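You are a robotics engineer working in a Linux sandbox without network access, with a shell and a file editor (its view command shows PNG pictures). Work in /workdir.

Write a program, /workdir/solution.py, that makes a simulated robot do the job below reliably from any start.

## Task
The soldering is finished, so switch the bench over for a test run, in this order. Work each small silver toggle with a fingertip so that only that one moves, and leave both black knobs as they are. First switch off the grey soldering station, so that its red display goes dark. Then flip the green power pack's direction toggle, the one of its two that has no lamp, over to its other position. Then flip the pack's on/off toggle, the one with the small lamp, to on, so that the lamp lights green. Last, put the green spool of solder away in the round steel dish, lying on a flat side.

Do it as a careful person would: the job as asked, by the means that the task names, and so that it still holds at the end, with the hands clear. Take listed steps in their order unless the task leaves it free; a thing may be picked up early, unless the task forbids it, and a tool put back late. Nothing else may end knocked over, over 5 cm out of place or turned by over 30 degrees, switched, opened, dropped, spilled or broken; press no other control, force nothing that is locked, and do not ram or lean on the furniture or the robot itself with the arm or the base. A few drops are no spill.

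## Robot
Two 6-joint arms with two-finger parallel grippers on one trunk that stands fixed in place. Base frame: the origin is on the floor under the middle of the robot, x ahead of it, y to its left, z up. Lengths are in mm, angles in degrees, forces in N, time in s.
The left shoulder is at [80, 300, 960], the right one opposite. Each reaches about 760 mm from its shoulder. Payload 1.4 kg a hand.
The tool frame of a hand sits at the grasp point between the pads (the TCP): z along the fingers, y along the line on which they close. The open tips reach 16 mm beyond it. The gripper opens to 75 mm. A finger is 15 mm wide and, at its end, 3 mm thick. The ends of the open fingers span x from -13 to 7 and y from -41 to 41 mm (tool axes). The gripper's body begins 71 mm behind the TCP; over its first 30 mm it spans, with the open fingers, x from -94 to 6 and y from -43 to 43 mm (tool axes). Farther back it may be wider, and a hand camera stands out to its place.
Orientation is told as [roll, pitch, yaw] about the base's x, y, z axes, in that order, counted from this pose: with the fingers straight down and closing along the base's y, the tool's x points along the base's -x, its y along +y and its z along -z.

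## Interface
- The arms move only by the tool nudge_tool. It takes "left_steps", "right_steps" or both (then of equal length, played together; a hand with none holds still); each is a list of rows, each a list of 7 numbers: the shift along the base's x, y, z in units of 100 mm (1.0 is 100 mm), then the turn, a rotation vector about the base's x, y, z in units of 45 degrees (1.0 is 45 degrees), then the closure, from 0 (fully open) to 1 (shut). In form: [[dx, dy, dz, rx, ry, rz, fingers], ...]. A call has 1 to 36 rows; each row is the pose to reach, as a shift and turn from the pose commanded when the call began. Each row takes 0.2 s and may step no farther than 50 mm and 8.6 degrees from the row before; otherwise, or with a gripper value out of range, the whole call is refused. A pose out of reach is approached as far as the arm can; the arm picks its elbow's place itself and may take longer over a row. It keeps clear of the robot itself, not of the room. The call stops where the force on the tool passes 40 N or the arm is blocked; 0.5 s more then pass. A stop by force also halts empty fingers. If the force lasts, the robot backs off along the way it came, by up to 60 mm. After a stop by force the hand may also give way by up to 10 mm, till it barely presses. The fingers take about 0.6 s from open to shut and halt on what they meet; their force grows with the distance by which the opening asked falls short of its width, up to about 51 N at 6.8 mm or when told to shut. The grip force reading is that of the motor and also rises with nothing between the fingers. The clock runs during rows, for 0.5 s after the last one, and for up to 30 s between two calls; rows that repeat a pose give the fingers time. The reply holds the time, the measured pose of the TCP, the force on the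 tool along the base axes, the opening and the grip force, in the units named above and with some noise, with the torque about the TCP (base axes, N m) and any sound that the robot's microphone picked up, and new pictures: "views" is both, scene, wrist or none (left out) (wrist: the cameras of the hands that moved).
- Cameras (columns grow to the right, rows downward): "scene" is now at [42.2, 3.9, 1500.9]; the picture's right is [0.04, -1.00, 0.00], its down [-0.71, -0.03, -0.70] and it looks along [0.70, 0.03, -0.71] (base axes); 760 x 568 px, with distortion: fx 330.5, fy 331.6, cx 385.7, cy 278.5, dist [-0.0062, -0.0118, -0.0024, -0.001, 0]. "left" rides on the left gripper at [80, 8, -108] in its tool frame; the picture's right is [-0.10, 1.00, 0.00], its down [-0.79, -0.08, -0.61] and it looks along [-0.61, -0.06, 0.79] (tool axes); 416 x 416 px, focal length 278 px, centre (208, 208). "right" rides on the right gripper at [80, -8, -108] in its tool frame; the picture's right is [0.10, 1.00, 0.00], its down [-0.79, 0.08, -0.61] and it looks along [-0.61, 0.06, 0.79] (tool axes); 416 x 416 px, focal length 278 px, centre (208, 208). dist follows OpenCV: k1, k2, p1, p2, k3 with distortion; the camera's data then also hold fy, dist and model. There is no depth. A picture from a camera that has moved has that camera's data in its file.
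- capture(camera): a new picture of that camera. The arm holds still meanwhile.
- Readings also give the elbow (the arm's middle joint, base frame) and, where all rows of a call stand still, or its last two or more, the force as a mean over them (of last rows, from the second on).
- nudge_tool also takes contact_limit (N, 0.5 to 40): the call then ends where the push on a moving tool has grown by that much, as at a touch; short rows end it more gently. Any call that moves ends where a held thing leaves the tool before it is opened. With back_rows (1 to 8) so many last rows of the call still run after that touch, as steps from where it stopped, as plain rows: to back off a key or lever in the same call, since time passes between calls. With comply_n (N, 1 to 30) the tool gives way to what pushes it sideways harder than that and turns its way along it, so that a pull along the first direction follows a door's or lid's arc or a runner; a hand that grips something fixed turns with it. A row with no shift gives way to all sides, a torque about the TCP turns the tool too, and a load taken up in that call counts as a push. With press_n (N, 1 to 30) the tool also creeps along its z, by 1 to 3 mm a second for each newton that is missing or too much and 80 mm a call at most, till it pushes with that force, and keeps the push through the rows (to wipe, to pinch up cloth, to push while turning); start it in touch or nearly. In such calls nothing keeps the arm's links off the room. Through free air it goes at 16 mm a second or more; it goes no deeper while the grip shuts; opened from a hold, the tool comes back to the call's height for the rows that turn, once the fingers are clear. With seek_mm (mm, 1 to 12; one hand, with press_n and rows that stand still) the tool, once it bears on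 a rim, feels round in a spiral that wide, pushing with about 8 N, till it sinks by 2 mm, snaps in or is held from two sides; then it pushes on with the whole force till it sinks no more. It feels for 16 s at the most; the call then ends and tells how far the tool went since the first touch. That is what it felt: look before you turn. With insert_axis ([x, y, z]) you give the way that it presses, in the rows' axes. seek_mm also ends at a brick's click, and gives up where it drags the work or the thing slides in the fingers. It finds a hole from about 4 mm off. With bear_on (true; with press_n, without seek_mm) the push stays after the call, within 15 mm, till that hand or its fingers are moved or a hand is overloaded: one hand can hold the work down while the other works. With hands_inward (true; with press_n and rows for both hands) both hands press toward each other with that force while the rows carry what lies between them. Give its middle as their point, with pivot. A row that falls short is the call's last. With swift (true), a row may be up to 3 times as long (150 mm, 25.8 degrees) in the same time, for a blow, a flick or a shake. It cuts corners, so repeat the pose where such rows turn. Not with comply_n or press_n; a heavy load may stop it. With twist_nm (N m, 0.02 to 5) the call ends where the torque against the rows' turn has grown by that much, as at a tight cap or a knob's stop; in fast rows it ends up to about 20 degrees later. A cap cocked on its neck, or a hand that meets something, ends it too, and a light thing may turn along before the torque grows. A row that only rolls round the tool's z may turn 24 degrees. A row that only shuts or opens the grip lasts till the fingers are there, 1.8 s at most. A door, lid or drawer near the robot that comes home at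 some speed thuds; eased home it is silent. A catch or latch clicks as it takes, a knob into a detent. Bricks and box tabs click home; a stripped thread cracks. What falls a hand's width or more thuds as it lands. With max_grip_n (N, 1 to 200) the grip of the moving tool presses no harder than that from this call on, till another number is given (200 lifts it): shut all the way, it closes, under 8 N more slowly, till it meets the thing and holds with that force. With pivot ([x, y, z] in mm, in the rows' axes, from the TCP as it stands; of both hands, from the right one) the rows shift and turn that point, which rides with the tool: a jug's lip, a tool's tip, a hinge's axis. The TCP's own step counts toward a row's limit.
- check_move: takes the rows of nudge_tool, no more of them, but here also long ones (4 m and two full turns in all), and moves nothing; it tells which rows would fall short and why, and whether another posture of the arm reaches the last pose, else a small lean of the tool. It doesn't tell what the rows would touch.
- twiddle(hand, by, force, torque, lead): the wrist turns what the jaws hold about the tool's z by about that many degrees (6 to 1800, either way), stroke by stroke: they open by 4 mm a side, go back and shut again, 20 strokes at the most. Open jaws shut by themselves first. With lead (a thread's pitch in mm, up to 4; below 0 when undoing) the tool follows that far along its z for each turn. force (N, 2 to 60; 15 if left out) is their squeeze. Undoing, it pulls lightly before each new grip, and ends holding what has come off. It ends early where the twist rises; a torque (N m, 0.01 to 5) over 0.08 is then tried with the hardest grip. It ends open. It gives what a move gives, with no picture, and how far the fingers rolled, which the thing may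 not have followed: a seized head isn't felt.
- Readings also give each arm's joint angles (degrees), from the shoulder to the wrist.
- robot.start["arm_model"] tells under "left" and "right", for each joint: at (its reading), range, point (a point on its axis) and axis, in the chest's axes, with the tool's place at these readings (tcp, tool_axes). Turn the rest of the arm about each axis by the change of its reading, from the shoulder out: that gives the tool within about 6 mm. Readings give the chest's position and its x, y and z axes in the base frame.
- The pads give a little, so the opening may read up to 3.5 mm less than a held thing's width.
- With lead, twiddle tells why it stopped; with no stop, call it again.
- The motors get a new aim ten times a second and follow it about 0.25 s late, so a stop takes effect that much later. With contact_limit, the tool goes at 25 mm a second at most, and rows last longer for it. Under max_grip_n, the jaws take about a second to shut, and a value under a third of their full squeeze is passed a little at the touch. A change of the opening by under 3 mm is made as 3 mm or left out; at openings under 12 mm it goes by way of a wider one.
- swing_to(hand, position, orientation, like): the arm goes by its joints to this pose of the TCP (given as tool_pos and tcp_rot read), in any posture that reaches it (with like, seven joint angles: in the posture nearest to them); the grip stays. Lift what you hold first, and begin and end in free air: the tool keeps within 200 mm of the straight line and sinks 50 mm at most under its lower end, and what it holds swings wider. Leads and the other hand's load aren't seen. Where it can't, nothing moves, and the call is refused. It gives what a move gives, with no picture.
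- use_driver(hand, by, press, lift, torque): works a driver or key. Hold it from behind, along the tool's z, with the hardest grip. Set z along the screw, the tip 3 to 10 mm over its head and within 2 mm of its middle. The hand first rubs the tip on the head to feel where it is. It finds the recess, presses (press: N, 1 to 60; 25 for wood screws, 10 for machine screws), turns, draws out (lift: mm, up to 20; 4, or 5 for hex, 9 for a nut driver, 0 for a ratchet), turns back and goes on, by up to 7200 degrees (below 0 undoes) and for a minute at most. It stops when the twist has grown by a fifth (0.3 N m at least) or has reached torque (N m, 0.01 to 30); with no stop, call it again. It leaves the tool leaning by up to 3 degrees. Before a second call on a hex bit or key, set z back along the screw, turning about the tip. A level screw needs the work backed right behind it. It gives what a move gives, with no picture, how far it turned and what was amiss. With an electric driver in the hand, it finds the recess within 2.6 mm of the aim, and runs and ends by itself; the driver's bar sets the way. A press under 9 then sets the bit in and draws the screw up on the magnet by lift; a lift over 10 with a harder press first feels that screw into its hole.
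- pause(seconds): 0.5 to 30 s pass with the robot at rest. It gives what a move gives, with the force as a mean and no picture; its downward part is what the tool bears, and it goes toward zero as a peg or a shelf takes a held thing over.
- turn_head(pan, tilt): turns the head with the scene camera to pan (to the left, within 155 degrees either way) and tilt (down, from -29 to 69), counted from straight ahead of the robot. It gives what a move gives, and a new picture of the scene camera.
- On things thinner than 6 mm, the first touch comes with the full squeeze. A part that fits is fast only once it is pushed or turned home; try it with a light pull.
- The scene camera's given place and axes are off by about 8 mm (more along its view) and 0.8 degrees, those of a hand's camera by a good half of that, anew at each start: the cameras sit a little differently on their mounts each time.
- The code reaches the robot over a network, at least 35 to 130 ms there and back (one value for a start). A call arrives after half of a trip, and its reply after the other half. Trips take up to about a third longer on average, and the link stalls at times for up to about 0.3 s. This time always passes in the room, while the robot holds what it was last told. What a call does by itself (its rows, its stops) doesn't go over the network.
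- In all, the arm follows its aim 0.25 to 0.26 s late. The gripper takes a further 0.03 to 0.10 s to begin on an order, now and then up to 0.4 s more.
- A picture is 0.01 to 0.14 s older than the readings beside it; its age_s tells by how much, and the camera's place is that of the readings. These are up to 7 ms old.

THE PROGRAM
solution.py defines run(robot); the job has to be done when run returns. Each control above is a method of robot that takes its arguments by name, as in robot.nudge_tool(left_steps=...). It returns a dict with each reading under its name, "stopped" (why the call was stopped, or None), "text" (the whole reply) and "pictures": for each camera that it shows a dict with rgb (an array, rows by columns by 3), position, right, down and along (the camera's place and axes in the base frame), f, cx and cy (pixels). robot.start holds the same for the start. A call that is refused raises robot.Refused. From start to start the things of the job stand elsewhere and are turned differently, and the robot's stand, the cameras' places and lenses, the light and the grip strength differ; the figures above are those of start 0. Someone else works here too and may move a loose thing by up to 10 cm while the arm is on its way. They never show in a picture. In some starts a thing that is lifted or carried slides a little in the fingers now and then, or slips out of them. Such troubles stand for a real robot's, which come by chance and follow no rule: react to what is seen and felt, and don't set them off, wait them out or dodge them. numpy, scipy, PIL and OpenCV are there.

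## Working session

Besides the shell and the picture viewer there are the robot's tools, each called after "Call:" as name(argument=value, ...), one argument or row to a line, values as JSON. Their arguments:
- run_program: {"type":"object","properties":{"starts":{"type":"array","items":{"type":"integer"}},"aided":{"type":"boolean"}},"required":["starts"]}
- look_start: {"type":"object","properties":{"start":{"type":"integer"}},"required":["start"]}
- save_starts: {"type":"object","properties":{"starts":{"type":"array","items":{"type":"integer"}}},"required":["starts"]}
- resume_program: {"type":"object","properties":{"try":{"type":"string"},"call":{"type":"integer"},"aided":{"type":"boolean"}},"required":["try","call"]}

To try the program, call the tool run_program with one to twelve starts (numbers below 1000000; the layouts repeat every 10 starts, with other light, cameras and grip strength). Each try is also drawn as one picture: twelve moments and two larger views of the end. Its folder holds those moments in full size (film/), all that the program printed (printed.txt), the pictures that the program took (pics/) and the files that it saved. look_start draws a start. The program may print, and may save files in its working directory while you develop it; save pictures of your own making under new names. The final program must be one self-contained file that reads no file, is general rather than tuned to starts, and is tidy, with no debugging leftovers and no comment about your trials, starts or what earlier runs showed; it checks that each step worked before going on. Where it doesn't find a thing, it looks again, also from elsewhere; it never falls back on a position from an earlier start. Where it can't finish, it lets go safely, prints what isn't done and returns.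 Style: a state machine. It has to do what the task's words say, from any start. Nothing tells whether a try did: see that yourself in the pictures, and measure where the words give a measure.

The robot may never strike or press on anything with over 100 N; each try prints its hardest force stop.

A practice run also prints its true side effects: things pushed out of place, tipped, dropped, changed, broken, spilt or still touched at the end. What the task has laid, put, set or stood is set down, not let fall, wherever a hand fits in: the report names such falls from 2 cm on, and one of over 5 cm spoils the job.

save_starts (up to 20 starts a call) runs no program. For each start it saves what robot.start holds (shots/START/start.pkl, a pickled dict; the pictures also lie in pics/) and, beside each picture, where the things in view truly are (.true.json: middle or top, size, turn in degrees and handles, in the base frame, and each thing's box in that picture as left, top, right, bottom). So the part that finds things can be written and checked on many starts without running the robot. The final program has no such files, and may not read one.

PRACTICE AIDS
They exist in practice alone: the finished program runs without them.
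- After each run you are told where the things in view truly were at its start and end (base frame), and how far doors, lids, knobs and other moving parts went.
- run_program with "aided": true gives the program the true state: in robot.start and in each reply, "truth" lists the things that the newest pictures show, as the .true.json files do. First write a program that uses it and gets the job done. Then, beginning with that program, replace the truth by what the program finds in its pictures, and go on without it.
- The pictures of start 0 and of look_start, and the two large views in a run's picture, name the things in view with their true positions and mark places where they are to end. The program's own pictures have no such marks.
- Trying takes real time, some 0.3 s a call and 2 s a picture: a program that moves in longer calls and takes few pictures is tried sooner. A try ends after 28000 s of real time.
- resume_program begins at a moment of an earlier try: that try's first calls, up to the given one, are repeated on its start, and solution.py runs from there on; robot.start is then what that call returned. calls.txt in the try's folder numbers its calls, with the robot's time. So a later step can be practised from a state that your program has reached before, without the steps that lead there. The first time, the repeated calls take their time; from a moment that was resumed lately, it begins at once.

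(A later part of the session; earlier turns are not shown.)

View /workdir/dev/v.png

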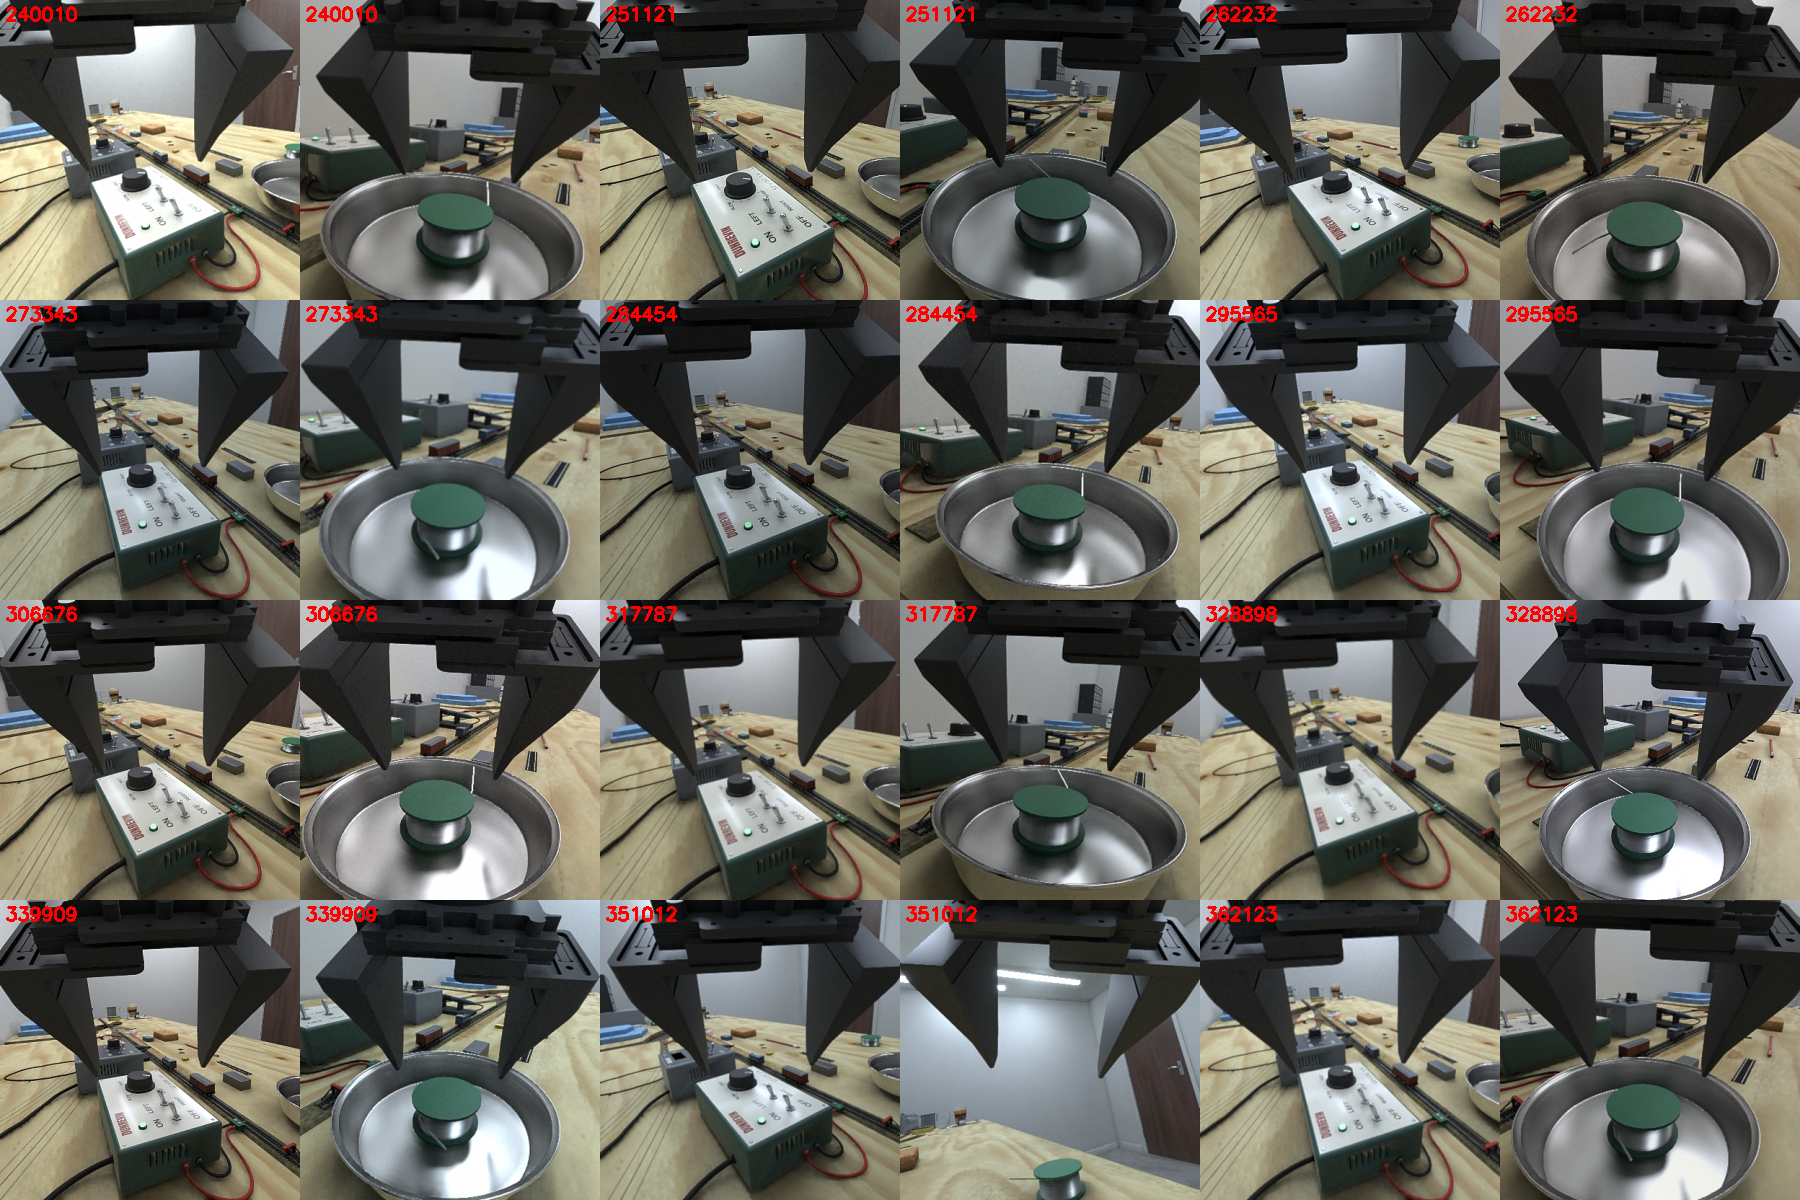

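View /workdir/runs/050_start351012/film.png

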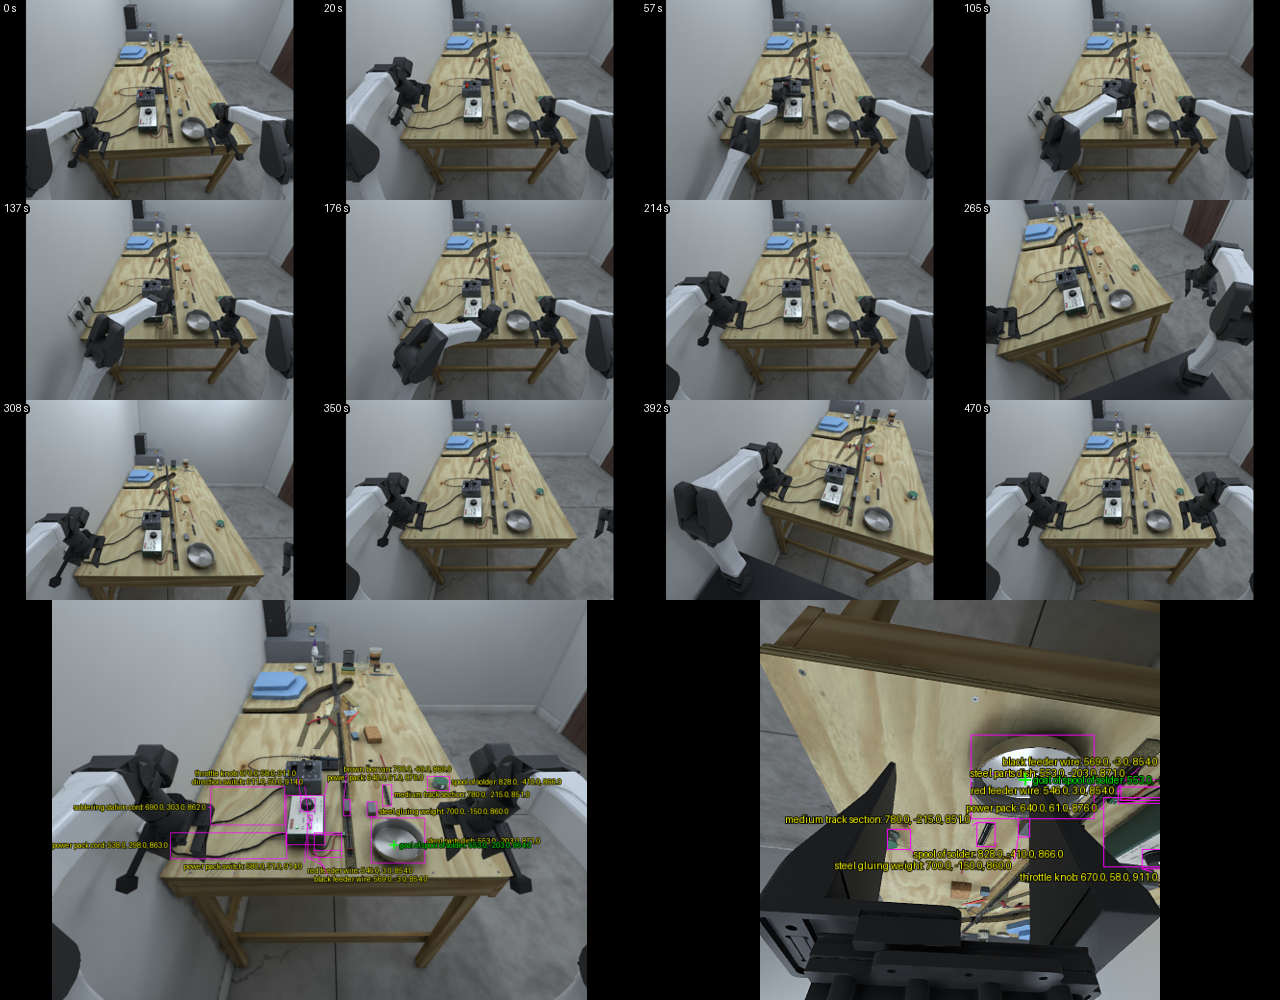

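```bash
cd /workdir && cat src/g_job.py
```

```text
# ---------------------------------------------------------------- the job

EASY_REACH = 14.0                       # reach to spare where the hand only looks
GRIP = np.array([-5.0, 0.0, 0.0])       # where the middle of the spool's upper face is held, tool frame
LOOSE = 2 * SPOOL_RADIUS + 14           # the opening of the jaws where there is little room
CARRY = DISH_HEIGHT + 16                # the spool travels this high over the bench
LEG = DISH_RADIUS + SPOOL_RADIUS + 35   # and in legs this long, so that the last begins outside the dish


class Job:
    """A state machine: each state is a method that returns the next state, or None at the end."""
    HEAD_AIMS = ((0, 42), (-20, 48), (20, 48), (0, 30), (-40, 42))
    VIEW_SHIFTS = (0, -12, 12)
    MOST_SETBACKS = 10

    def __init__(self, robot):
        self.robot = robot
        self.left, self.right = Arm(robot, "left"), Arm(robot, "right")
        self.switches = [
            Switch("switch off the soldering station", STATION, "power", -1,
                   lambda view, pose: not display_is_lit(view, pose)),
            Switch("flip the direction toggle", PACK, "direction", 0),
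            Switch("switch on the power pack", PACK, "power", 1, lamp_is_lit)]
        self.placed = {}            # each panel with its level pose
        self.close = {}             # the same, as the left hand's camera sees them from where it is
        self.stroke = None
        self.drift = 0.0            # how far outward the fingertip strayed when it was last lowered
        self.spool = None           # the pose of the spool's visible face, where it lay last
        self.held = None            # the same in the tool frame, while the hand has it
        self.tail = None            # the bearing of the wire's end from the spool
        self.dish = None            # the pose of the dish's rim
        self.grasp = None           # the tool's pose for taking the spool
        self.rest = None            # the same for setting it down
        self.laid = False           # whether the hand has set it down in the dish
        self.stowed = False
        self.setbacks = 0           # since the last finished step
        self.tries = 0              # strokes or draws since the last finished step or setback

    def run(self):
        state = self.survey_panels
        while state:
            try:
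                state = state()
            except (Trouble, self.robot.Refused) as trouble:
                print(f"Setback in {state.__name__}: {trouble}")
                self.setbacks, self.tries = self.setbacks + 1, 0
                state = (self.recover if self.setbacks <= self.MOST_SETBACKS
                         else self.give_up if self.setbacks <= self.MOST_SETBACKS + 2 else None)
        for switch in self.switches:
            if not switch.done:
                print(f"Not done: {switch.task}")
        if not self.stowed:
            print("Not done: put the spool in the dish")

    @property
    def switch(self):
        """The first switch that is still to be flipped."""
        return next((switch for switch in self.switches if not switch.done), None)

    @property
    def view_shift(self):
        """After a setback, things are looked at from another side."""
        return self.VIEW_SHIFTS[self.setbacks % len(self.VIEW_SHIFTS)]

    def scenes(self):
        balance = white_balance(self.robot.start["pictures"]["scene"])
        for number in range(len(self.HEAD_AIMS)):
            pan, tilt = self.HEAD_AIMS[(number + self.setbacks) % len(self.HEAD_AIMS)]
            yield View(self.robot.turn_head(pan=pan, tilt=tilt)["pictures"]["scene"], balance)

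    def count_try(self, failure):
        self.tries += 1
        if self.tries > 3:
            raise Trouble(failure)

    # -------- the toggles

    def survey_panels(self):
        """Find both panels from the head: the pack first, which tells how high the bench is."""
        home = self.left.home.p
        ahead = np.array([home[0] + 250, 0, home[2] + 65])
        for view in self.scenes():
            pack = spot_panel(view, PACK, ahead, ahead[2] - np.array([0, 50, 100]))
            station = pack and spot_panel(view, STATION, ahead, [pack.p[2] - PACK.size[2] + STATION.size[2]])
            if station:
                self.placed = {PACK.name: (PACK, pack), STATION.name: (STATION, station)}
                return self.inspect_panel
        raise Trouble("the power pack and the soldering station are not both in sight")

    def look_at_panel(self, rough_guess=False):
        """A picture from the left hand, and the exact pose in it of the present switch's panel."""
        view, panel = self.left.look(), self.switch.panel
        guess = self.close[panel.name][1]
        pose = find_panel(view, panel, guess, rough_guess)
        if pose is None:
            raise Trouble(f"the hand's camera does not find the {panel.name}")
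        fix = pose @ guess.inverse()
        self.close = {name: (other, fix @ place) for name, (other, place) in self.close.items()}
        return view, pose

    def inspect_panel(self):
        """Look at the present panel from close by, and see which of its switches are right."""
        arm, before = self.left, self.switch
        panel = before.panel
        if not arm.calibrated:
            calibrate(arm)
        offset, dip, roll = panel.vantage
        middle = self.placed[panel.name][1].p
        bearing = arm.linkage.bearing(middle)
        place = middle + turn(UP * bearing) @ np.add(offset, (0, self.view_shift, 2 * abs(self.view_shift)))
        arm.closure = 0.0
        arm.move(tool_at(place, hand_axes(bearing, dip, roll)), spare=EASY_REACH)
        self.close, self.stroke = dict(self.placed), None
        view, pose = self.look_at_panel(rough_guess=True)
        self.placed = {name: (other, place.shifted(pose.p - middle)) for name, (other, place) in self.placed.items()}
        for switch in self.switches:
            if switch.panel is panel:
                switch.check(view, pose)
        if before.done:
            self.setbacks = self.tries = 0
        if self.switch is None:
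            return self.survey_spool
        if self.switch.panel is not panel:
            return self.inspect_panel
        self.count_try("the toggle does not go over")
        return self.hover_over_toggle

    def replan_stroke(self):
        self.stroke = plan_stroke(self.left.linkage, self.close, self.switch, self.stroke)
        return self.stroke

    def hover_over_toggle(self):
        """Bring the fingertip over the start of its track, such that the shoulder alone can lower it there."""
        arm, stroke = self.left, self.replan_stroke()
        arm.closure = 1 - stroke.width / OPEN_WIDTH
        arm.move(stroke.tool_for(stroke.START, 45, -self.drift))
        arm.settle(arm.tool.out(TIP)[2] + 35 - stroke.progress(arm.tool)[2], within=8)
        for _ in range(7):
            self.look_at_panel()
            stroke = self.replan_stroke()
            beyond, along, above = stroke.progress(arm.tool)
            if abs(beyond + self.drift) < 1.8 and abs(along - stroke.START) < 4 and above < 40:
                return self.lower_finger
            arm.move(stroke.tool_for(stroke.START, 28, -self.drift), step=10)
        raise Trouble("the fingertip does not come to its place over the toggle")

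    def lower_finger(self):
        arm, stroke = self.left, self.stroke
        hovered = stroke.progress(arm.tool)[0]
        for _ in range(3):
            arm.settle(arm.tool.out(TIP)[2] - stroke.progress(arm.tool)[2])
            _, pose = self.look_at_panel()
            stroke = Stroke(arm.linkage, self.switch, pose, stroke.width, stroke.posture)
            beyond, _, above = stroke.progress(arm.tool)
            if stroke.will_catch(arm.tool) or abs(above) < 2:
                break
        self.stroke, self.drift = stroke, np.clip(beyond - hovered, -4, 4)
        if stroke.will_catch(arm.tool):
            return self.flip_toggle
        arm.rise(40)
        self.count_try("the fingertip does not come down beside the lever")
        return self.hover_over_toggle

    def flip_toggle(self):
        """Push ever harder until the toggle clicks, ease off, and lift the finger out.

        A finger that sinks down the lever is borne up. With no click, the next stroke goes
        higher if this one was held up, and lower if it got past.
        """
        arm, switch, stroke = self.left, self.switch, self.stroke
        _, aimed, above = stroke.progress(arm.tool)
        for aim in range(13, 39, 5):
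            reply = arm.push(left=stroke.way * (aim - aimed), up=np.clip(-above - 2, 0, 4))
            aimed, (_, along, above) = aim, stroke.progress(arm.tool)
            if "click" in reply["text"] or reply["stopped"] or along > stroke.END:
                break
        if "click" not in reply["text"]:
            switch.higher = np.clip(switch.higher + (2 if along < stroke.END else -2), -3, 3)
        if not reply["stopped"]:
            arm.push(left=stroke.way * (along - aimed - 6 * (along < 10)))
        arm.rise(50)
        return self.inspect_panel

    # -------- the spool

    def survey_spool(self):
        """Find the dish and the spool from the head, with the arms out of the way."""
        self.clear_view()
        beside = self.placed[PACK.name][1].p - UP * (PACK.size[2] - DISH_HEIGHT)
        for view in self.scenes():
            self.dish = find_dish(view, level(beside), 500, least=0.65)
            if self.dish is None:
                continue
            spots = [place for place in green_spots(view, self.dish.p[2] - DISH_HEIGHT)
                     if gap_to_panels(place[None], self.placed.values()) > 30
                     and np.linalg.norm(place - self.right.linkage.points[1]) < 850]
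            if spots:
                self.spool, self.tail = level(spots[self.setbacks // 2 % len(spots)]), None
                return self.approach_spool
        raise Trouble("the spool and the dish are not both in sight")

    def look_at_spool(self, higher=18):
        """Find the spool in the hand's camera, and the dish too where it stands near."""
        view = self.right.look()
        spool = find_spool(view, self.spool.p, 180, higher)
        if spool is None:
            raise Trouble("the hand's camera does not find the spool")
        self.spool = spool
        if is_flat(spool):
            self.tail = find_tail(view, spool) or self.tail
        if np.linalg.norm(spool.p - self.dish.p) < 200:
            self.dish = find_dish(view, Pose(self.dish.p, spool.R if is_flat(spool) else np.eye(3)), 60) or self.dish

    def spool_is_in_dish(self):
        return np.linalg.norm(self.dish.into(self.spool.p)[:2]) < DISH_RADIUS - SPOOL_RADIUS

    def gap_to_things(self, points, floor):
        """The least distance to the dish, the panels, and the plane through `floor`."""
        return min(gap_to_dish(points, self.dish), gap_to_panels(points, self.placed.values()),
                   floor.into(points)[:, 2].min())

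    def plan_over_spool(self, options, width):
        """The best of these poses that keeps clear, and from which the dish does not hide the spool."""
        floor = self.spool @ level(-UP * SPOOL_HEIGHT)
        options = ((penalty + risk(gap_to_dish(np.linspace(tool.out(CAMERA), self.spool.p, 30), self.dish), 15), tool)
                   for penalty, tool in options)
        return choose_pose(self.right.linkage, options, width, lambda points: self.gap_to_things(points, floor))

    def plan_grasp(self, in_dish):
        """Level jaws that reach well down both sides of the spool and miss its tail; None where they cannot."""
        bearing = self.right.linkage.bearing(self.spool.p)
        flattest = 52 if self.tries < 2 else 46         # a flat hand's camera gets a poor view of the dish
        width, widest, steepest = (LOOSE, 80, 76) if in_dish else (OPEN_WIDTH, 60, 66)

        def penalty(aside, dip):
            from_jaws = 90 if self.tail is None else (self.tail - bearing - aside) % 180 - 90
            return (((aside - 3 * self.view_shift) / 40) ** 2 + ((66 - dip) / 15) ** 2
                    + 8 * np.exp(-(from_jaws / 30) ** 4))

        return self.plan_over_spool((
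            (penalty(aside, dip), tool_at(self.spool.p, self.spool.R @ hand_axes(bearing + aside, dip, 0), GRIP))
            for aside, dip in product(range(-widest, widest + 1, 5), range(steepest, flattest - 1, -2))), width)

    def plan_press(self):
        """Shut fingertips on top of the spool, a little past its middle; a flat hand has to roll its camera aside."""
        bearing = self.right.linkage.bearing(self.spool.p)
        outward = turn(UP * bearing)[:, 0]
        return self.plan_over_spool((
            ((8 - past) / 8 + (aside / 40) ** 2 + (64 - dip) / 30 + (80 - roll) / 400,
             tool_at(self.spool.p + outward * past, self.spool.R @ hand_axes(bearing + aside, dip, roll)))
            for past, aside, dip, roll in product((8, 2, -4, -10), (0, -25, 25), range(64, 10, -2), (80, 0, -80))), 0.0)

    def plan_draw(self):
        """A short shift that brings the spool to an easy reach and leads it well past the dish."""
        linkage = self.right.linkage

        def cost(shift):
            path = self.spool.p + np.linspace(0, shift, 10)
            room = np.linalg.norm((path - self.dish.p)[:, :2], axis=1) - DISH_RADIUS - SPOOL_RADIUS
            beyond = np.linalg.norm(path[-1] - linkage.points[1]) - 520
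            nearer = max(min(room[0], 20) - room.min(), 0)
            return (beyond / 40) ** 2 + risk(room[-1], 35) + nearer + shift @ shift / 110 ** 2

        return min((turn(UP * (linkage.bearing(self.spool.p) + aside)) @ (-length, 0, 0)
                    for aside, length in product(range(-90, 91, 10), range(50, 131, 10))), key=cost)

    def approach_spool(self):
        arm = self.right
        if not arm.calibrated:
            calibrate(arm)
        bearing = arm.linkage.bearing(self.spool.p) + 2 * self.view_shift
        arm.closure = 0.0
        place = self.spool.p + turn(UP * bearing) @ (-75, 0, 75)
        arm.move(tool_at(place, hand_axes(bearing, 64, 0)), spare=EASY_REACH)
        self.look_at_spool(higher=70)
        if not is_flat(self.spool):
            return self.tip_spool_over
        return self.inspect_dish if self.laid and self.spool_is_in_dish() else self.hover_over_spool

    def tip_spool_over(self):
        """Topple a spool that stands on its rims: toward the middle of the dish, or else toward where it lay.

        The fingertip pushes on a rising slant, since a level push would only slide it.
        """
        arm, hull = self.right, self.spool.out(SPOOL_HULL)
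        self.count_try("the spool does not come to lie flat")
        middle, way = hull.mean(0), self.spool.R[:, 2] * (1, 1, 0)
        inside = np.linalg.norm(self.dish.into(middle)[:2]) < DISH_RADIUS
        toward = (self.dish if inside else self.grasp or arm.home).p - middle
        way *= np.copysign(1 / np.linalg.norm(way), way @ toward)
        start = middle + way * (((hull - middle) @ way).min() - 17) + UP * (8 if inside else -4)
        arm.closure = 1.0
        finger = TIP - (7, 0, 0)
        arm.move(tool_at(start + UP * 65, hand_axes(arm.linkage.bearing(middle), 75, 0), finger), spare=EASY_REACH)
        arm.move(tool_at(start + UP * 45, arm.tool.R, finger), step=10.0, spare=EASY_REACH)
        arm.settle(start[2], within=3)
        arm.move(arm.tool.shifted(way * 58 + UP * 38), step=8.0, spare=EASY_REACH)
        arm.rise(40)
        self.spool = level(middle + way * SPOOL_RADIUS)
        return self.approach_spool

    def hover(self, plan, point, above):
        """Bring the hand over a planned pose, such that the shoulder alone can lower it there.

        The plan is made anew after each look; the result is the pose to be reached, or None.
        """
        arm = self.right
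        for number in range(6):
            goal = plan()
            if goal is None:
                return None
            landing = arm.linkage.swung(arm.tool, up=(goal.out(point) - arm.tool.out(point))[2], point=point)
            if (np.linalg.norm((goal.out(point) - landing.out(point))[:2]) < max(4, 2 + number)
                    and np.linalg.norm(turn_between(landing.R, goal.R)) < max(6, 4 + number)):
                return landing
            arm.move(arm.linkage.swung(goal, up=above + 15 * (number == 0)), step=20)
            self.look_at_spool()
        raise Trouble("the hand does not come to its place over the spool")

    def hover_over_spool(self):
        """A spool that has slipped into the dish is taken up again too, where the fingers fit in beside it."""
        in_dish = self.spool_is_in_dish()
        self.right.closure = 1 - LOOSE / OPEN_WIDTH if in_dish else 0.0
        self.grasp = self.hover(lambda: self.plan_grasp(in_dish), GRIP, 45)
        if self.grasp:
            return self.grip_spool
        return self.inspect_dish if in_dish else self.draw_spool

    def draw_spool(self):
        """Slide a spool that lies too far off or too near the dish to a better place, under a fingertip."""
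        arm = self.right
        self.count_try("the spool does not come to where it can be gripped")
        arm.closure = 1.0
        if self.hover(self.plan_press, TIP, 25) is None:
            raise Trouble("the spool is out of reach")
        arm.rise(self.spool.p[2] - arm.tool.out(TIP)[2])
        arm.push(up=-45)
        start = arm.tool
        outward, left, _ = turn(UP * arm.linkage.bearing(self.spool.p)).T
        track = [tool_at(start.out(TIP) + way, turn(-left * (way @ outward) / 8) @ start.R)
                 for way in np.linspace(0, self.plan_draw(), 21)[1:]]
        arm.send([arm.linkage.joints(pose) - arm.joints for pose in track])
        self.spool = self.spool.shifted(arm.tool.p - start.p)
        arm.push(up=35)
        arm.rise(60)
        return self.approach_spool

    def grip_spool(self):
        arm = self.right
        arm.settle(self.grasp.out(TIP)[2], within=3)
        spool = track_spool(arm.look(), self.spool)
        if spool is None:
            raise Trouble("the spool is not between the fingers")
        arm.settle(arm.tool.out(TIP)[2] + (spool.p - arm.tool.out(GRIP))[2], within=3)
        arm.grip(0)
        self.spool, self.held, self.laid = spool, arm.tool.inverse() @ spool, False
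        bench = spool.p[2] - SPOOL_HEIGHT - DISH_FLOOR * self.spool_is_in_dish()
        self.dish = Pose(np.r_[self.dish.p[:2], bench + DISH_HEIGHT], spool.R)
        self.look_at_load()
        if np.abs(self.held.p - GRIP).max() > 9:
            self.release()
            raise Trouble("the fingers have the spool by its edge only")
        self.lift_load(CARRY)
        return self.carry_spool

    def has_spool(self):
        if not -6 < self.right.width - 2 * SPOOL_RADIUS < 3:
            self.held = None
        return self.held is not None

    def check_hold(self):
        if not self.has_spool():
            raise Trouble("the spool is not in the fingers")

    def look_at_load(self):
        """See how the spool sits in the fingers. The picture comes back with the spool marked as hidden."""
        arm = self.right
        view = arm.look()
        self.check_hold()
        face = track_spool(view, arm.tool @ self.held)
        if face is None:
            raise Trouble("it cannot be seen how the spool sits in the fingers")
        self.held = arm.tool.inverse() @ face
        return view.hiding(face.out(SPOOL_HULL))

    def lift_load(self, height):
        """Bring the held spool to this height over the bench."""
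        arm = self.right
        underside = arm.tool.out(self.held.p)[2] - SPOOL_HEIGHT
        arm.settle(arm.tool.out(TIP)[2] + self.dish.p[2] - DISH_HEIGHT + height - underside, within=4)

    def plan_rest(self):
        """The pose in which the held spool lies flat in the middle of the dish."""
        floor = self.dish @ level(UP * (DISH_FLOOR - DISH_HEIGHT))
        bearing = self.right.linkage.bearing(floor.p)
        dip = np.degrees(np.arcsin(-self.held.R[2, 2]))
        goal = choose_pose(self.right.linkage, (
            ((aside / 40) ** 2 + (tilt / 4) ** 2,
             tool_at(floor.out(UP * SPOOL_HEIGHT), floor.R @ hand_axes(bearing + aside, dip + tilt, 0), self.held.p))
            for aside, tilt in product(range(-60, 61, 10), range(-12, 13, 2))),
            60.0, lambda points: self.gap_to_things(points, self.dish @ level(-UP * DISH_HEIGHT)))
        if goal is None:
            raise Trouble("the hand cannot reach into the dish")
        return goal

    def carry_spool(self):
        """Carry the spool low, leg by leg. Before each, see how it sits in the fingers and make up for a slide."""
        arm, arrived = self.right, False
        for _ in range(10):
            view = self.look_at_load()
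            if arrived:
                dish = find_dish(view, self.dish, 130)
                if dish is None:
                    raise Trouble("the hand's camera does not find the dish")
                self.dish = Pose(np.r_[dish.p[:2], self.dish.p[2]], dish.R)
            self.rest = self.plan_rest()
            over = arm.linkage.swung(self.rest, up=CARRY - DISH_FLOOR)
            if (arrived and np.linalg.norm((over.p - arm.tool.p)[:2]) < 9
                    and np.linalg.norm(turn_between(arm.tool.R, over.R)) < 8):
                return self.set_down
            self.lift_load(CARRY)
            arrived = arm.glide(over, LEG)
        raise Trouble("the hand does not come to its place over the dish")

    def lower_load(self, height):
        """Lower the held spool until it bears on something; return how far above `height` that is."""
        arm = self.right
        arm.rise(height + 4 - arm.tool.out(TIP)[2])
        arm.push(up=-6)
        for _ in range(8):
            before = arm.tool.p[2]
            arm.push(up=-10)
            if before - arm.tool.p[2] < 2.5:
                arm.push(up=12)
                return arm.tool.out(TIP)[2] - height
        raise Trouble("nothing bears the spool")

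    def release(self):
        self.right.grip(LOOSE)
        self.held = None

    def set_down(self):
        above = self.lower_load(self.rest.out(TIP)[2])
        self.check_hold()
        if above > 15:
            raise Trouble("the spool does not come down to the floor of the dish")
        self.spool, self.laid = self.right.tool @ self.held, True
        self.release()
        self.right.rise(45)
        return self.inspect_dish

    def inspect_dish(self):
        self.right.grip(OPEN_WIDTH)
        self.look_at_spool()
        if not (is_flat(self.spool) and self.spool_is_in_dish()):
            raise Trouble("the spool does not lie flat in the dish")
        self.stowed = True
        return self.withdraw

    # -------- setbacks and the end

    def recover(self):
        """Put the spool back if the hand still has it, and begin the present step anew."""
        arm = self.right
        arm.wait()
        if self.has_spool():
            self.lift_load(CARRY + 20)
            over = arm.linkage.swung(self.grasp, up=arm.tool.p[2] - self.grasp.p[2])
            for _ in range(5):
                if arm.glide(over, LEG):
                    break
            self.lower_load(self.grasp.out(TIP)[2])
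            self.release()
        if self.stowed:
            return self.withdraw
        if self.switch is None:
            return self.survey_spool
        self.clear_view()
        return self.survey_panels

    def give_up(self):
        """Set the spool down on the spot if the hand still has it."""
        if self.has_spool():
            self.lower_load(self.grasp.out(TIP)[2])
            self.release()
        return self.withdraw

    def withdraw(self):
        for arm in (self.left, self.right):
            lift_clear(arm)
            arm.closure = 0.0
            arm.move(Pose(arm.home.p + UP * 130, hand_axes(0, 75, 0)))

    def clear_view(self):
        """Withdraw both arms, and swing the right one out from between the head and the bench."""
        self.withdraw()
        arm = self.right
        arm.move(arm.linkage.swung(arm.tool, left=-200))


def run(robot):
    Job(robot).run()
```

```bash
cd /workdir && cat src/c_arm.py src/d_hand.py
```

```text
# ---------------------------------------------------------------- the arms

FINGERS_DOWN = np.diag([-1.0, 1.0, -1.0])
TIP = np.array([6.0, 0.0, 16.0])        # the camera-side corner of the shut fingertips, tool frame
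CAMERA = np.array([80.0, 0.0, -108.0])
OPEN_WIDTH = 75.0
MOVING_JOINTS = [0, 1, 3, 4, 5, 6]


def hand_axes(heading, dip, roll):
    """Fingers toward `heading`, `dip` below the level, and rolled about their own length."""
    return turn(UP * heading) @ turn((0, dip - 90, 0)) @ FINGERS_DOWN @ turn(UP * roll)


def tool_at(position, axes, point=TIP):
    """The tool pose that puts a point of the hand at this position."""
    return Pose(np.asarray(position, float) - axes @ point, axes)


class Linkage:
    """Kinematics of one arm: a swivel, three pitch joints, a side bend and a roll."""

    def __init__(self, start, side):
        model = start["arm_model"][side]
        chest = Pose(np.array(start["chest position"]), np.array(start["chest axes"]).T)
        self.at, self.range, points, axes = (np.array(model[k])[MOVING_JOINTS]
                                             for k in ("at", "range", "point", "axis"))
        self.points = chest.out(points)
        self.axes = (axes / np.linalg.norm(axes, axis=1)[:, None]) @ chest.R.T
        self.tool = chest @ Pose(np.array(model["tcp"]), np.array(model["tool_axes"]).T)
        swivel, shoulder, elbow, wrist, bend, roll = self.points
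        cross = roll + self.axes[5] * ((bend - roll) @ self.axes[5])
        self.cross = self.tool.into(cross)
        self.offset = np.linalg.norm((shoulder - swivel)[:2])
        self.links = np.linalg.norm([elbow - shoulder, wrist - elbow, cross - wrist], axis=1)
        self.signs = np.sign([self.axes[0, 2], 1, 1, 1, -self.axes[4] @ self.tool.R[:, 0],
                              self.axes[5] @ self.tool.R[:, 2]])
        self.zero = self.at - self.signs * self.posture(self.tool)[0]

    def posture(self, pose):
        """The six angles that give this pose, and how much reach they leave to spare."""
        upper, fore, hand = self.links
        cross = pose.out(self.cross) - (*self.points[0, :2], self.points[1, 2])
        swivel = np.arctan2(cross[1], cross[0])
        c, s = np.cos(swivel), np.sin(swivel)
        x, y, z = (np.array([[c, s, 0], [-s, c, 0], [0, 0, 1]]) @ pose.R).T
        dip = np.arctan2(-z[2], z[0])
        out = np.hypot(*cross[:2]) - self.offset - hand * np.cos(dip)
        high = cross[2] + hand * np.sin(dip)
        span = np.hypot(out, high)
        flex = np.arccos(np.clip((span ** 2 - upper ** 2 - fore ** 2) / (2 * upper * fore), -1, 1))
        lift = np.arctan2(high, out) + np.arctan2(fore * np.sin(flex), upper + fore * np.cos(flex))
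        under = np.array([-np.sin(dip), 0, -np.cos(dip)])
        angles = [swivel, -lift, flex, dip + lift - flex, np.arcsin(z[1]), np.arctan2(-y @ under, x @ under)]
        return np.degrees(angles), upper + fore - span

    def joints(self, pose):
        return self.zero + self.signs * self.posture(pose)[0]

    def spare(self, pose):
        """Reach to spare (mm), and the room to the nearest joint stop (degrees)."""
        angles, reach = self.posture(pose)
        joints = self.zero + self.signs * angles
        return reach, min((joints - self.range[:, 0]).min(), (self.range[:, 1] - joints).min())

    def pose(self, joints):
        pose = self.tool
        for point, axis, change in reversed(list(zip(self.points, self.axes, joints - self.at))):
            R = turn(axis * change)
            pose = Pose(point - R @ point, R) @ pose
        return pose

    def bearing(self, position):
        x, y = (position - self.points[0])[:2]
        return np.degrees(np.arctan2(y, x))

    def arc(self, position, left=0.0, up=0.0):
        """The turns of swivel and shoulder that carry a point of the hand so far to the left and up."""
        radius = np.linalg.norm((position - self.points[0])[:2])
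        return self.signs * np.degrees([left / radius, -up / (radius - self.offset), 0, 0, 0, 0])

    def swung(self, pose, left=0.0, up=0.0, point=TIP):
        return self.pose(self.joints(pose) + self.arc(pose.out(point), left, up))

    def eased(self, pose, spare):
        """This pose, or else the same fingertip position with the hand as much flatter as it takes."""
        across = turn(UP * self.bearing(pose.p))[:, 1]
        for flatter in np.arange(0, 45, 0.25):
            candidate = tool_at(pose.out(TIP), turn(-across * flatter) @ pose.R)
            reach, room = self.spare(candidate)
            if reach > spare and room > 1.5:
                return candidate
        raise Trouble("it is out of the arm's reach")


class Arm:
    """One arm with its gripper and camera.

    Friction makes each joint trail its aim by its SLACK. So a move leads every joint by that
    much and takes the lead back at the end, which leaves the aim where the arm stands.
    """
    SLACK = np.array([0.18, 0.75, 0.15, 0.25, 0.25, 0.25])

    def __init__(self, robot, side):
        self.robot, self.side = robot, side
        self.linkage = Linkage(robot.start, side)
        self.read(robot.start)
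        self.home = self.tool
        self.closure = 0.0
        self.mount = self.tool.inverse() @ View(robot.start["pictures"][side]).pose
        self.balance = white_balance(robot.start["pictures"][side])
        self.calibrated = False

    def read(self, reply):
        axes = Rotation.from_euler("xyz", reply[f"{self.side}_tcp_rot"], degrees=True).as_matrix()
        self.tool = Pose(np.array(reply[f"{self.side}_tool_pos"], float), axes @ FINGERS_DOWN)
        self.joints = self.linkage.joints(self.tool)
        self.width = reply[f"{self.side}_grip_width"]

    def send(self, changes, **options):
        """Play rows that change the joints' aims by these angles."""
        origin = self.linkage.pose(self.joints)
        poses = [self.linkage.pose(self.joints + change) for change in changes]
        rows = [[*(pose.p - origin.p) / 100, *turn_between(origin.R, pose.R) / 45, self.closure] for pose in poses]
        reply = self.robot.nudge_tool(**{f"{self.side}_steps": np.array(rows).tolist()}, **options)
        self.read(reply)
        return reply

    def turn_joints(self, change, step, resumed=False):
        """Turn the joints in step, the hand by at most `step` mm a row and slower toward the end.

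        With the elbow nearly straight, friction alone can read as a push that stops the arm. So
        there, a stop that leaves no force behind is followed by one slower go at the rest.
        """
        end = self.joints + change
        track = [self.linkage.pose(self.joints + k * change) for k in np.linspace(0, 1, 11)]
        rows = 10 * max(max(np.linalg.norm(a.p - b.p) / step, np.linalg.norm(turn_between(a.R, b.R)) / 6.5)
                        for a, b in zip(track, track[1:]))
        if rows > 22:
            self.turn_joints(change / 2, step, resumed)
            return self.turn_joints(end - self.joints, step, resumed)
        strides = np.cumsum([0.5] + [1.0] * int(rows) + [0.6, 0.3, 0.1, 0.0])
        lead = self.SLACK * np.sign(change) * (np.abs(change) > 0.05)
        reply = self.send([lead, *(lead + np.outer(strides / strides[-1], change)), change])
        if reply["stopped"]:
            if (resumed or "force" not in reply["stopped"] or self.linkage.spare(self.tool)[0] > 20
                    or np.linalg.norm(reply[f"{self.side}_wrist_force"]) > 10):
                raise Trouble(reply["stopped"])
            self.turn_joints(end - self.joints, step / 2, resumed=True)

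    def move(self, goal, step=30.0, spare=1.5):
        self.turn_joints(self.linkage.joints(self.linkage.eased(goal, spare)) - self.joints, step)

    def glide(self, goal, leg):
        """Go straight toward a pose, at its height, till whole legs are left; return whether none is."""
        way = np.r_[goal.p - self.tool.p, turn_between(self.tool.R, goal.R)]
        distance = max(np.linalg.norm(way[:2]), 20)
        share = 1 - (distance - 20) // leg * leg / distance
        self.move(self.tool.nudged(way * (share, share, 1, share, share, share)), step=20.0)
        return share == 1

    def rise(self, by):
        """Lift or lower the fingertips by the shoulder alone, with the rest of the arm held stiff."""
        self.turn_joints(self.linkage.arc(self.tool.out(TIP), up=by), step=10.0)

    def settle(self, height, within=2.0):
        """Bring the fingertips to this height."""
        for _ in range(5):
            miss = height - self.tool.out(TIP)[2]
            if abs(miss) < within:
                return
            self.rise(miss + 0.15 * max(-miss, 0))
            if miss < -12 and height - self.tool.out(TIP)[2] < miss + 2:
                self.rise(-miss)
                raise Trouble("something is under the fingers")

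    def push(self, left=0.0, up=0.0):
        """Swing the aim of the stiff arm, whether the hand can follow or not; return the reply."""
        change = self.linkage.arc(self.tool.out(TIP), left, up)
        return self.send(np.outer(np.linspace(0, 1, int(abs(left) / 3 + abs(up) / 6) + 2)[1:], change))

    def grip(self, width, **options):
        self.closure = 1 - width / OPEN_WIDTH
        self.send(np.zeros((4, 6)), **options)

    def wait(self):
        self.read(self.robot.pause(seconds=0.5))

    def look(self):
        self.wait()
        picture = self.robot.capture(camera=self.side)["pictures"][self.side]
        view = View(picture, self.balance, self.tool @ self.mount)
        view.hidden = hand_outline(view, self.tool, self.width)
        return view

# ---------------------------------------------------------------- the hand's own shape

def finger_points(width, behind):
    """Points round both fingers, at these distances behind their tips."""
    points = []
    for back, sign in product(behind, (-1, 1)):
        thick = np.interp(back, (0, 20, 70), (1.5, 7.5, 29))
        for x, y in product(np.linspace(TIP[0], -8 - 0.78 * back, 2 + int(back / 12)), (0, thick / 2, thick)):
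            points.append((x, sign * (width / 2 + y), TIP[2] - back))
    return np.array(points)


def body_points(width):
    """Points round the gripper's body, its motor and its camera."""
    across = np.linspace(-1, 1, 9)
    points = [list(product(np.linspace(-94, 6, 9), across * 45, (-71, -86, -101))),
              list(product(np.linspace(-94, 6, 9), across * (width / 2 + 31), (-54, -80)))]
    points += [ring(radius, z, 12) + (-44, 0, 0) for z, radius in ((-125, 30), (-150, 30), (-180, 42), (-220, 45))]
    points += [ring(radius, z, 8) + (88, 0, -118) for z, radius in ((-18, 10), (0, 22), (18, 10))]
    points += [np.linspace((0, 0, -122), (70, 0, -118), 5)]
    return np.vstack(points)


def hand_outline(view, tool, width):
    """The pixels of the hand's camera that its fingers and body cover."""
    covered = np.zeros(view.rgb.shape[:2], np.uint8)
    fingers = finger_points(width, (0, 20, 70))
    for sign in (-1, 1):
        fill_hull(covered, view.pixels(tool.out(fingers[fingers[:, 1] * sign >= 0])), 1)
    reach = max(45, width / 2 + 31)
    fill_hull(covered, view.pixels(tool.out(list(product((-94, 6), (-reach, reach), (-54, -95))))), 1)
    return cv2.dilate(covered, np.ones((5, 5))) > 0


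def fingertip_pixel(grey, expected):
    """The end of the dark finger that points up the picture near this pixel, or None."""
    grey, zoom, tip = blur(grey, 0.6), 4, expected + (0, 15)
    for half in (55, 20):
        left, top = np.int32(tip) - half
        window = cv2.resize(grey[top:top + 2 * half, left:left + 2 * half], None,
                            fx=zoom, fy=zoom, interpolation=cv2.INTER_CUBIC)
        dark, light = np.percentile(window, (2, 70))
        _, parts = cv2.connectedComponents(np.uint8(window < (dark + light) / 2))
        root = parts[-1][parts[-1] > 0]
        if light < 1.4 * dark or not len(root):
            return None
        rows, columns = np.nonzero(parts == np.bincount(root).argmax())
        end = columns[rows < rows.min() + 3 * zoom]
        if rows.min() == 0 or np.ptp(end) > 9 * zoom:
            return None
        tip = (np.array([end.mean(), rows.min()]) + 0.5) / zoom - 0.5 + (left, top)
    return tip


def lift_clear(arm):
    """Raise the hand above all that stands on the bench."""
    lacking = arm.home.p[2] + 100 - arm.tool.p[2]
    if lacking > 10:
        arm.rise(lacking)


def calibrate(arm):
    """Learn where the camera sits on the hand, from the open fingertips against the pale bench.

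    The palest of several pictures shows the fingers alone. Two fits in a row have to agree.
    """
    lift_clear(arm)
    arm.closure = 0.0
    tips = np.array([TIP + (0, sign * (OPEN_WIDTH / 2 + 1), 0) for sign in (-1, 1)])
    inward = -np.sign(arm.home.p[1])
    palest, earlier = 0, np.full(3, np.inf)
    for ahead, aside, dip in ((50, 0, 65), (80, 30, 65), (60, 60, 65), (100, 0, 65), (30, 90, 65), (110, 70, 65),
                              (60, 20, 78), (90, -30, 72), (70, 100, 78), (20, -40, 60)):
        arm.move(Pose(arm.home.p + (ahead, aside * inward, 150), hand_axes(0, dip, 0)))
        view = arm.look()
        palest = np.maximum(palest, view.rgb.mean(-1))
        found = [fingertip_pixel(palest, pixel) for pixel in view.pixels(arm.tool.out(tips))]
        if any(pixel is None for pixel in found):
            continue
        fit = least_squares(lambda x: (view.pixels(arm.tool.out(tips - x)) - found).ravel(), np.zeros(3))
        if np.abs(fit.fun).max() < 2.5 and np.linalg.norm(fit.x) < 35 and np.linalg.norm(fit.x - earlier) < 1:
            arm.mount = arm.mount.shifted(fit.x)
            arm.calibrated = True
            return
        earlier = fit.x
    raise Trouble(f"the {arm.side} camera does not show the fingertips")


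# ---------------------------------------------------------------- keeping clear

def risk(margin, wanted):
    """A cost that is 1 at the wanted margin and rises steeply below it."""
    return (wanted / margin) ** 2 if margin > 1 else wanted ** 2 * (3 - 2 * margin)


def gap_to_box(points, pose, panel):
    beyond = np.abs(pose.into(points) + UP * panel.size[2] / 2) - np.array(panel.size) / 2
    return np.linalg.norm(np.maximum(beyond, 0), axis=1) + np.minimum(beyond.max(1), 0)


def gap_to_post(points, top, radius):
    """Distance to an upright cylinder, given the middle of its top."""
    beyond = np.column_stack([np.linalg.norm((points - top)[:, :2], axis=1) - radius, points[:, 2] - top[2]])
    return np.linalg.norm(np.maximum(beyond, 0), axis=1) + np.minimum(beyond.max(1), 0)


def gap_to_panels(points, placed, spared=None):
    """The least distance to the boxes, their knobs and every lever but the spared one."""
    gaps = []
    for panel, pose in placed:
        x, y, radius, top = panel.knob
        gaps += [gap_to_box(points, pose, panel), gap_to_post(points, pose.out((x, y, top)), radius)]
        for toggle, side in product(panel.toggles, (-1, 1)):
            if (panel.name, toggle) != spared:
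                end = pose.out(panel.lever(toggle, side, [LEVER_LENGTH + LEVER_RADIUS])[0])
                gaps.append(gap_to_post(points, end, LEVER_RADIUS))
    return np.min(gaps)
```

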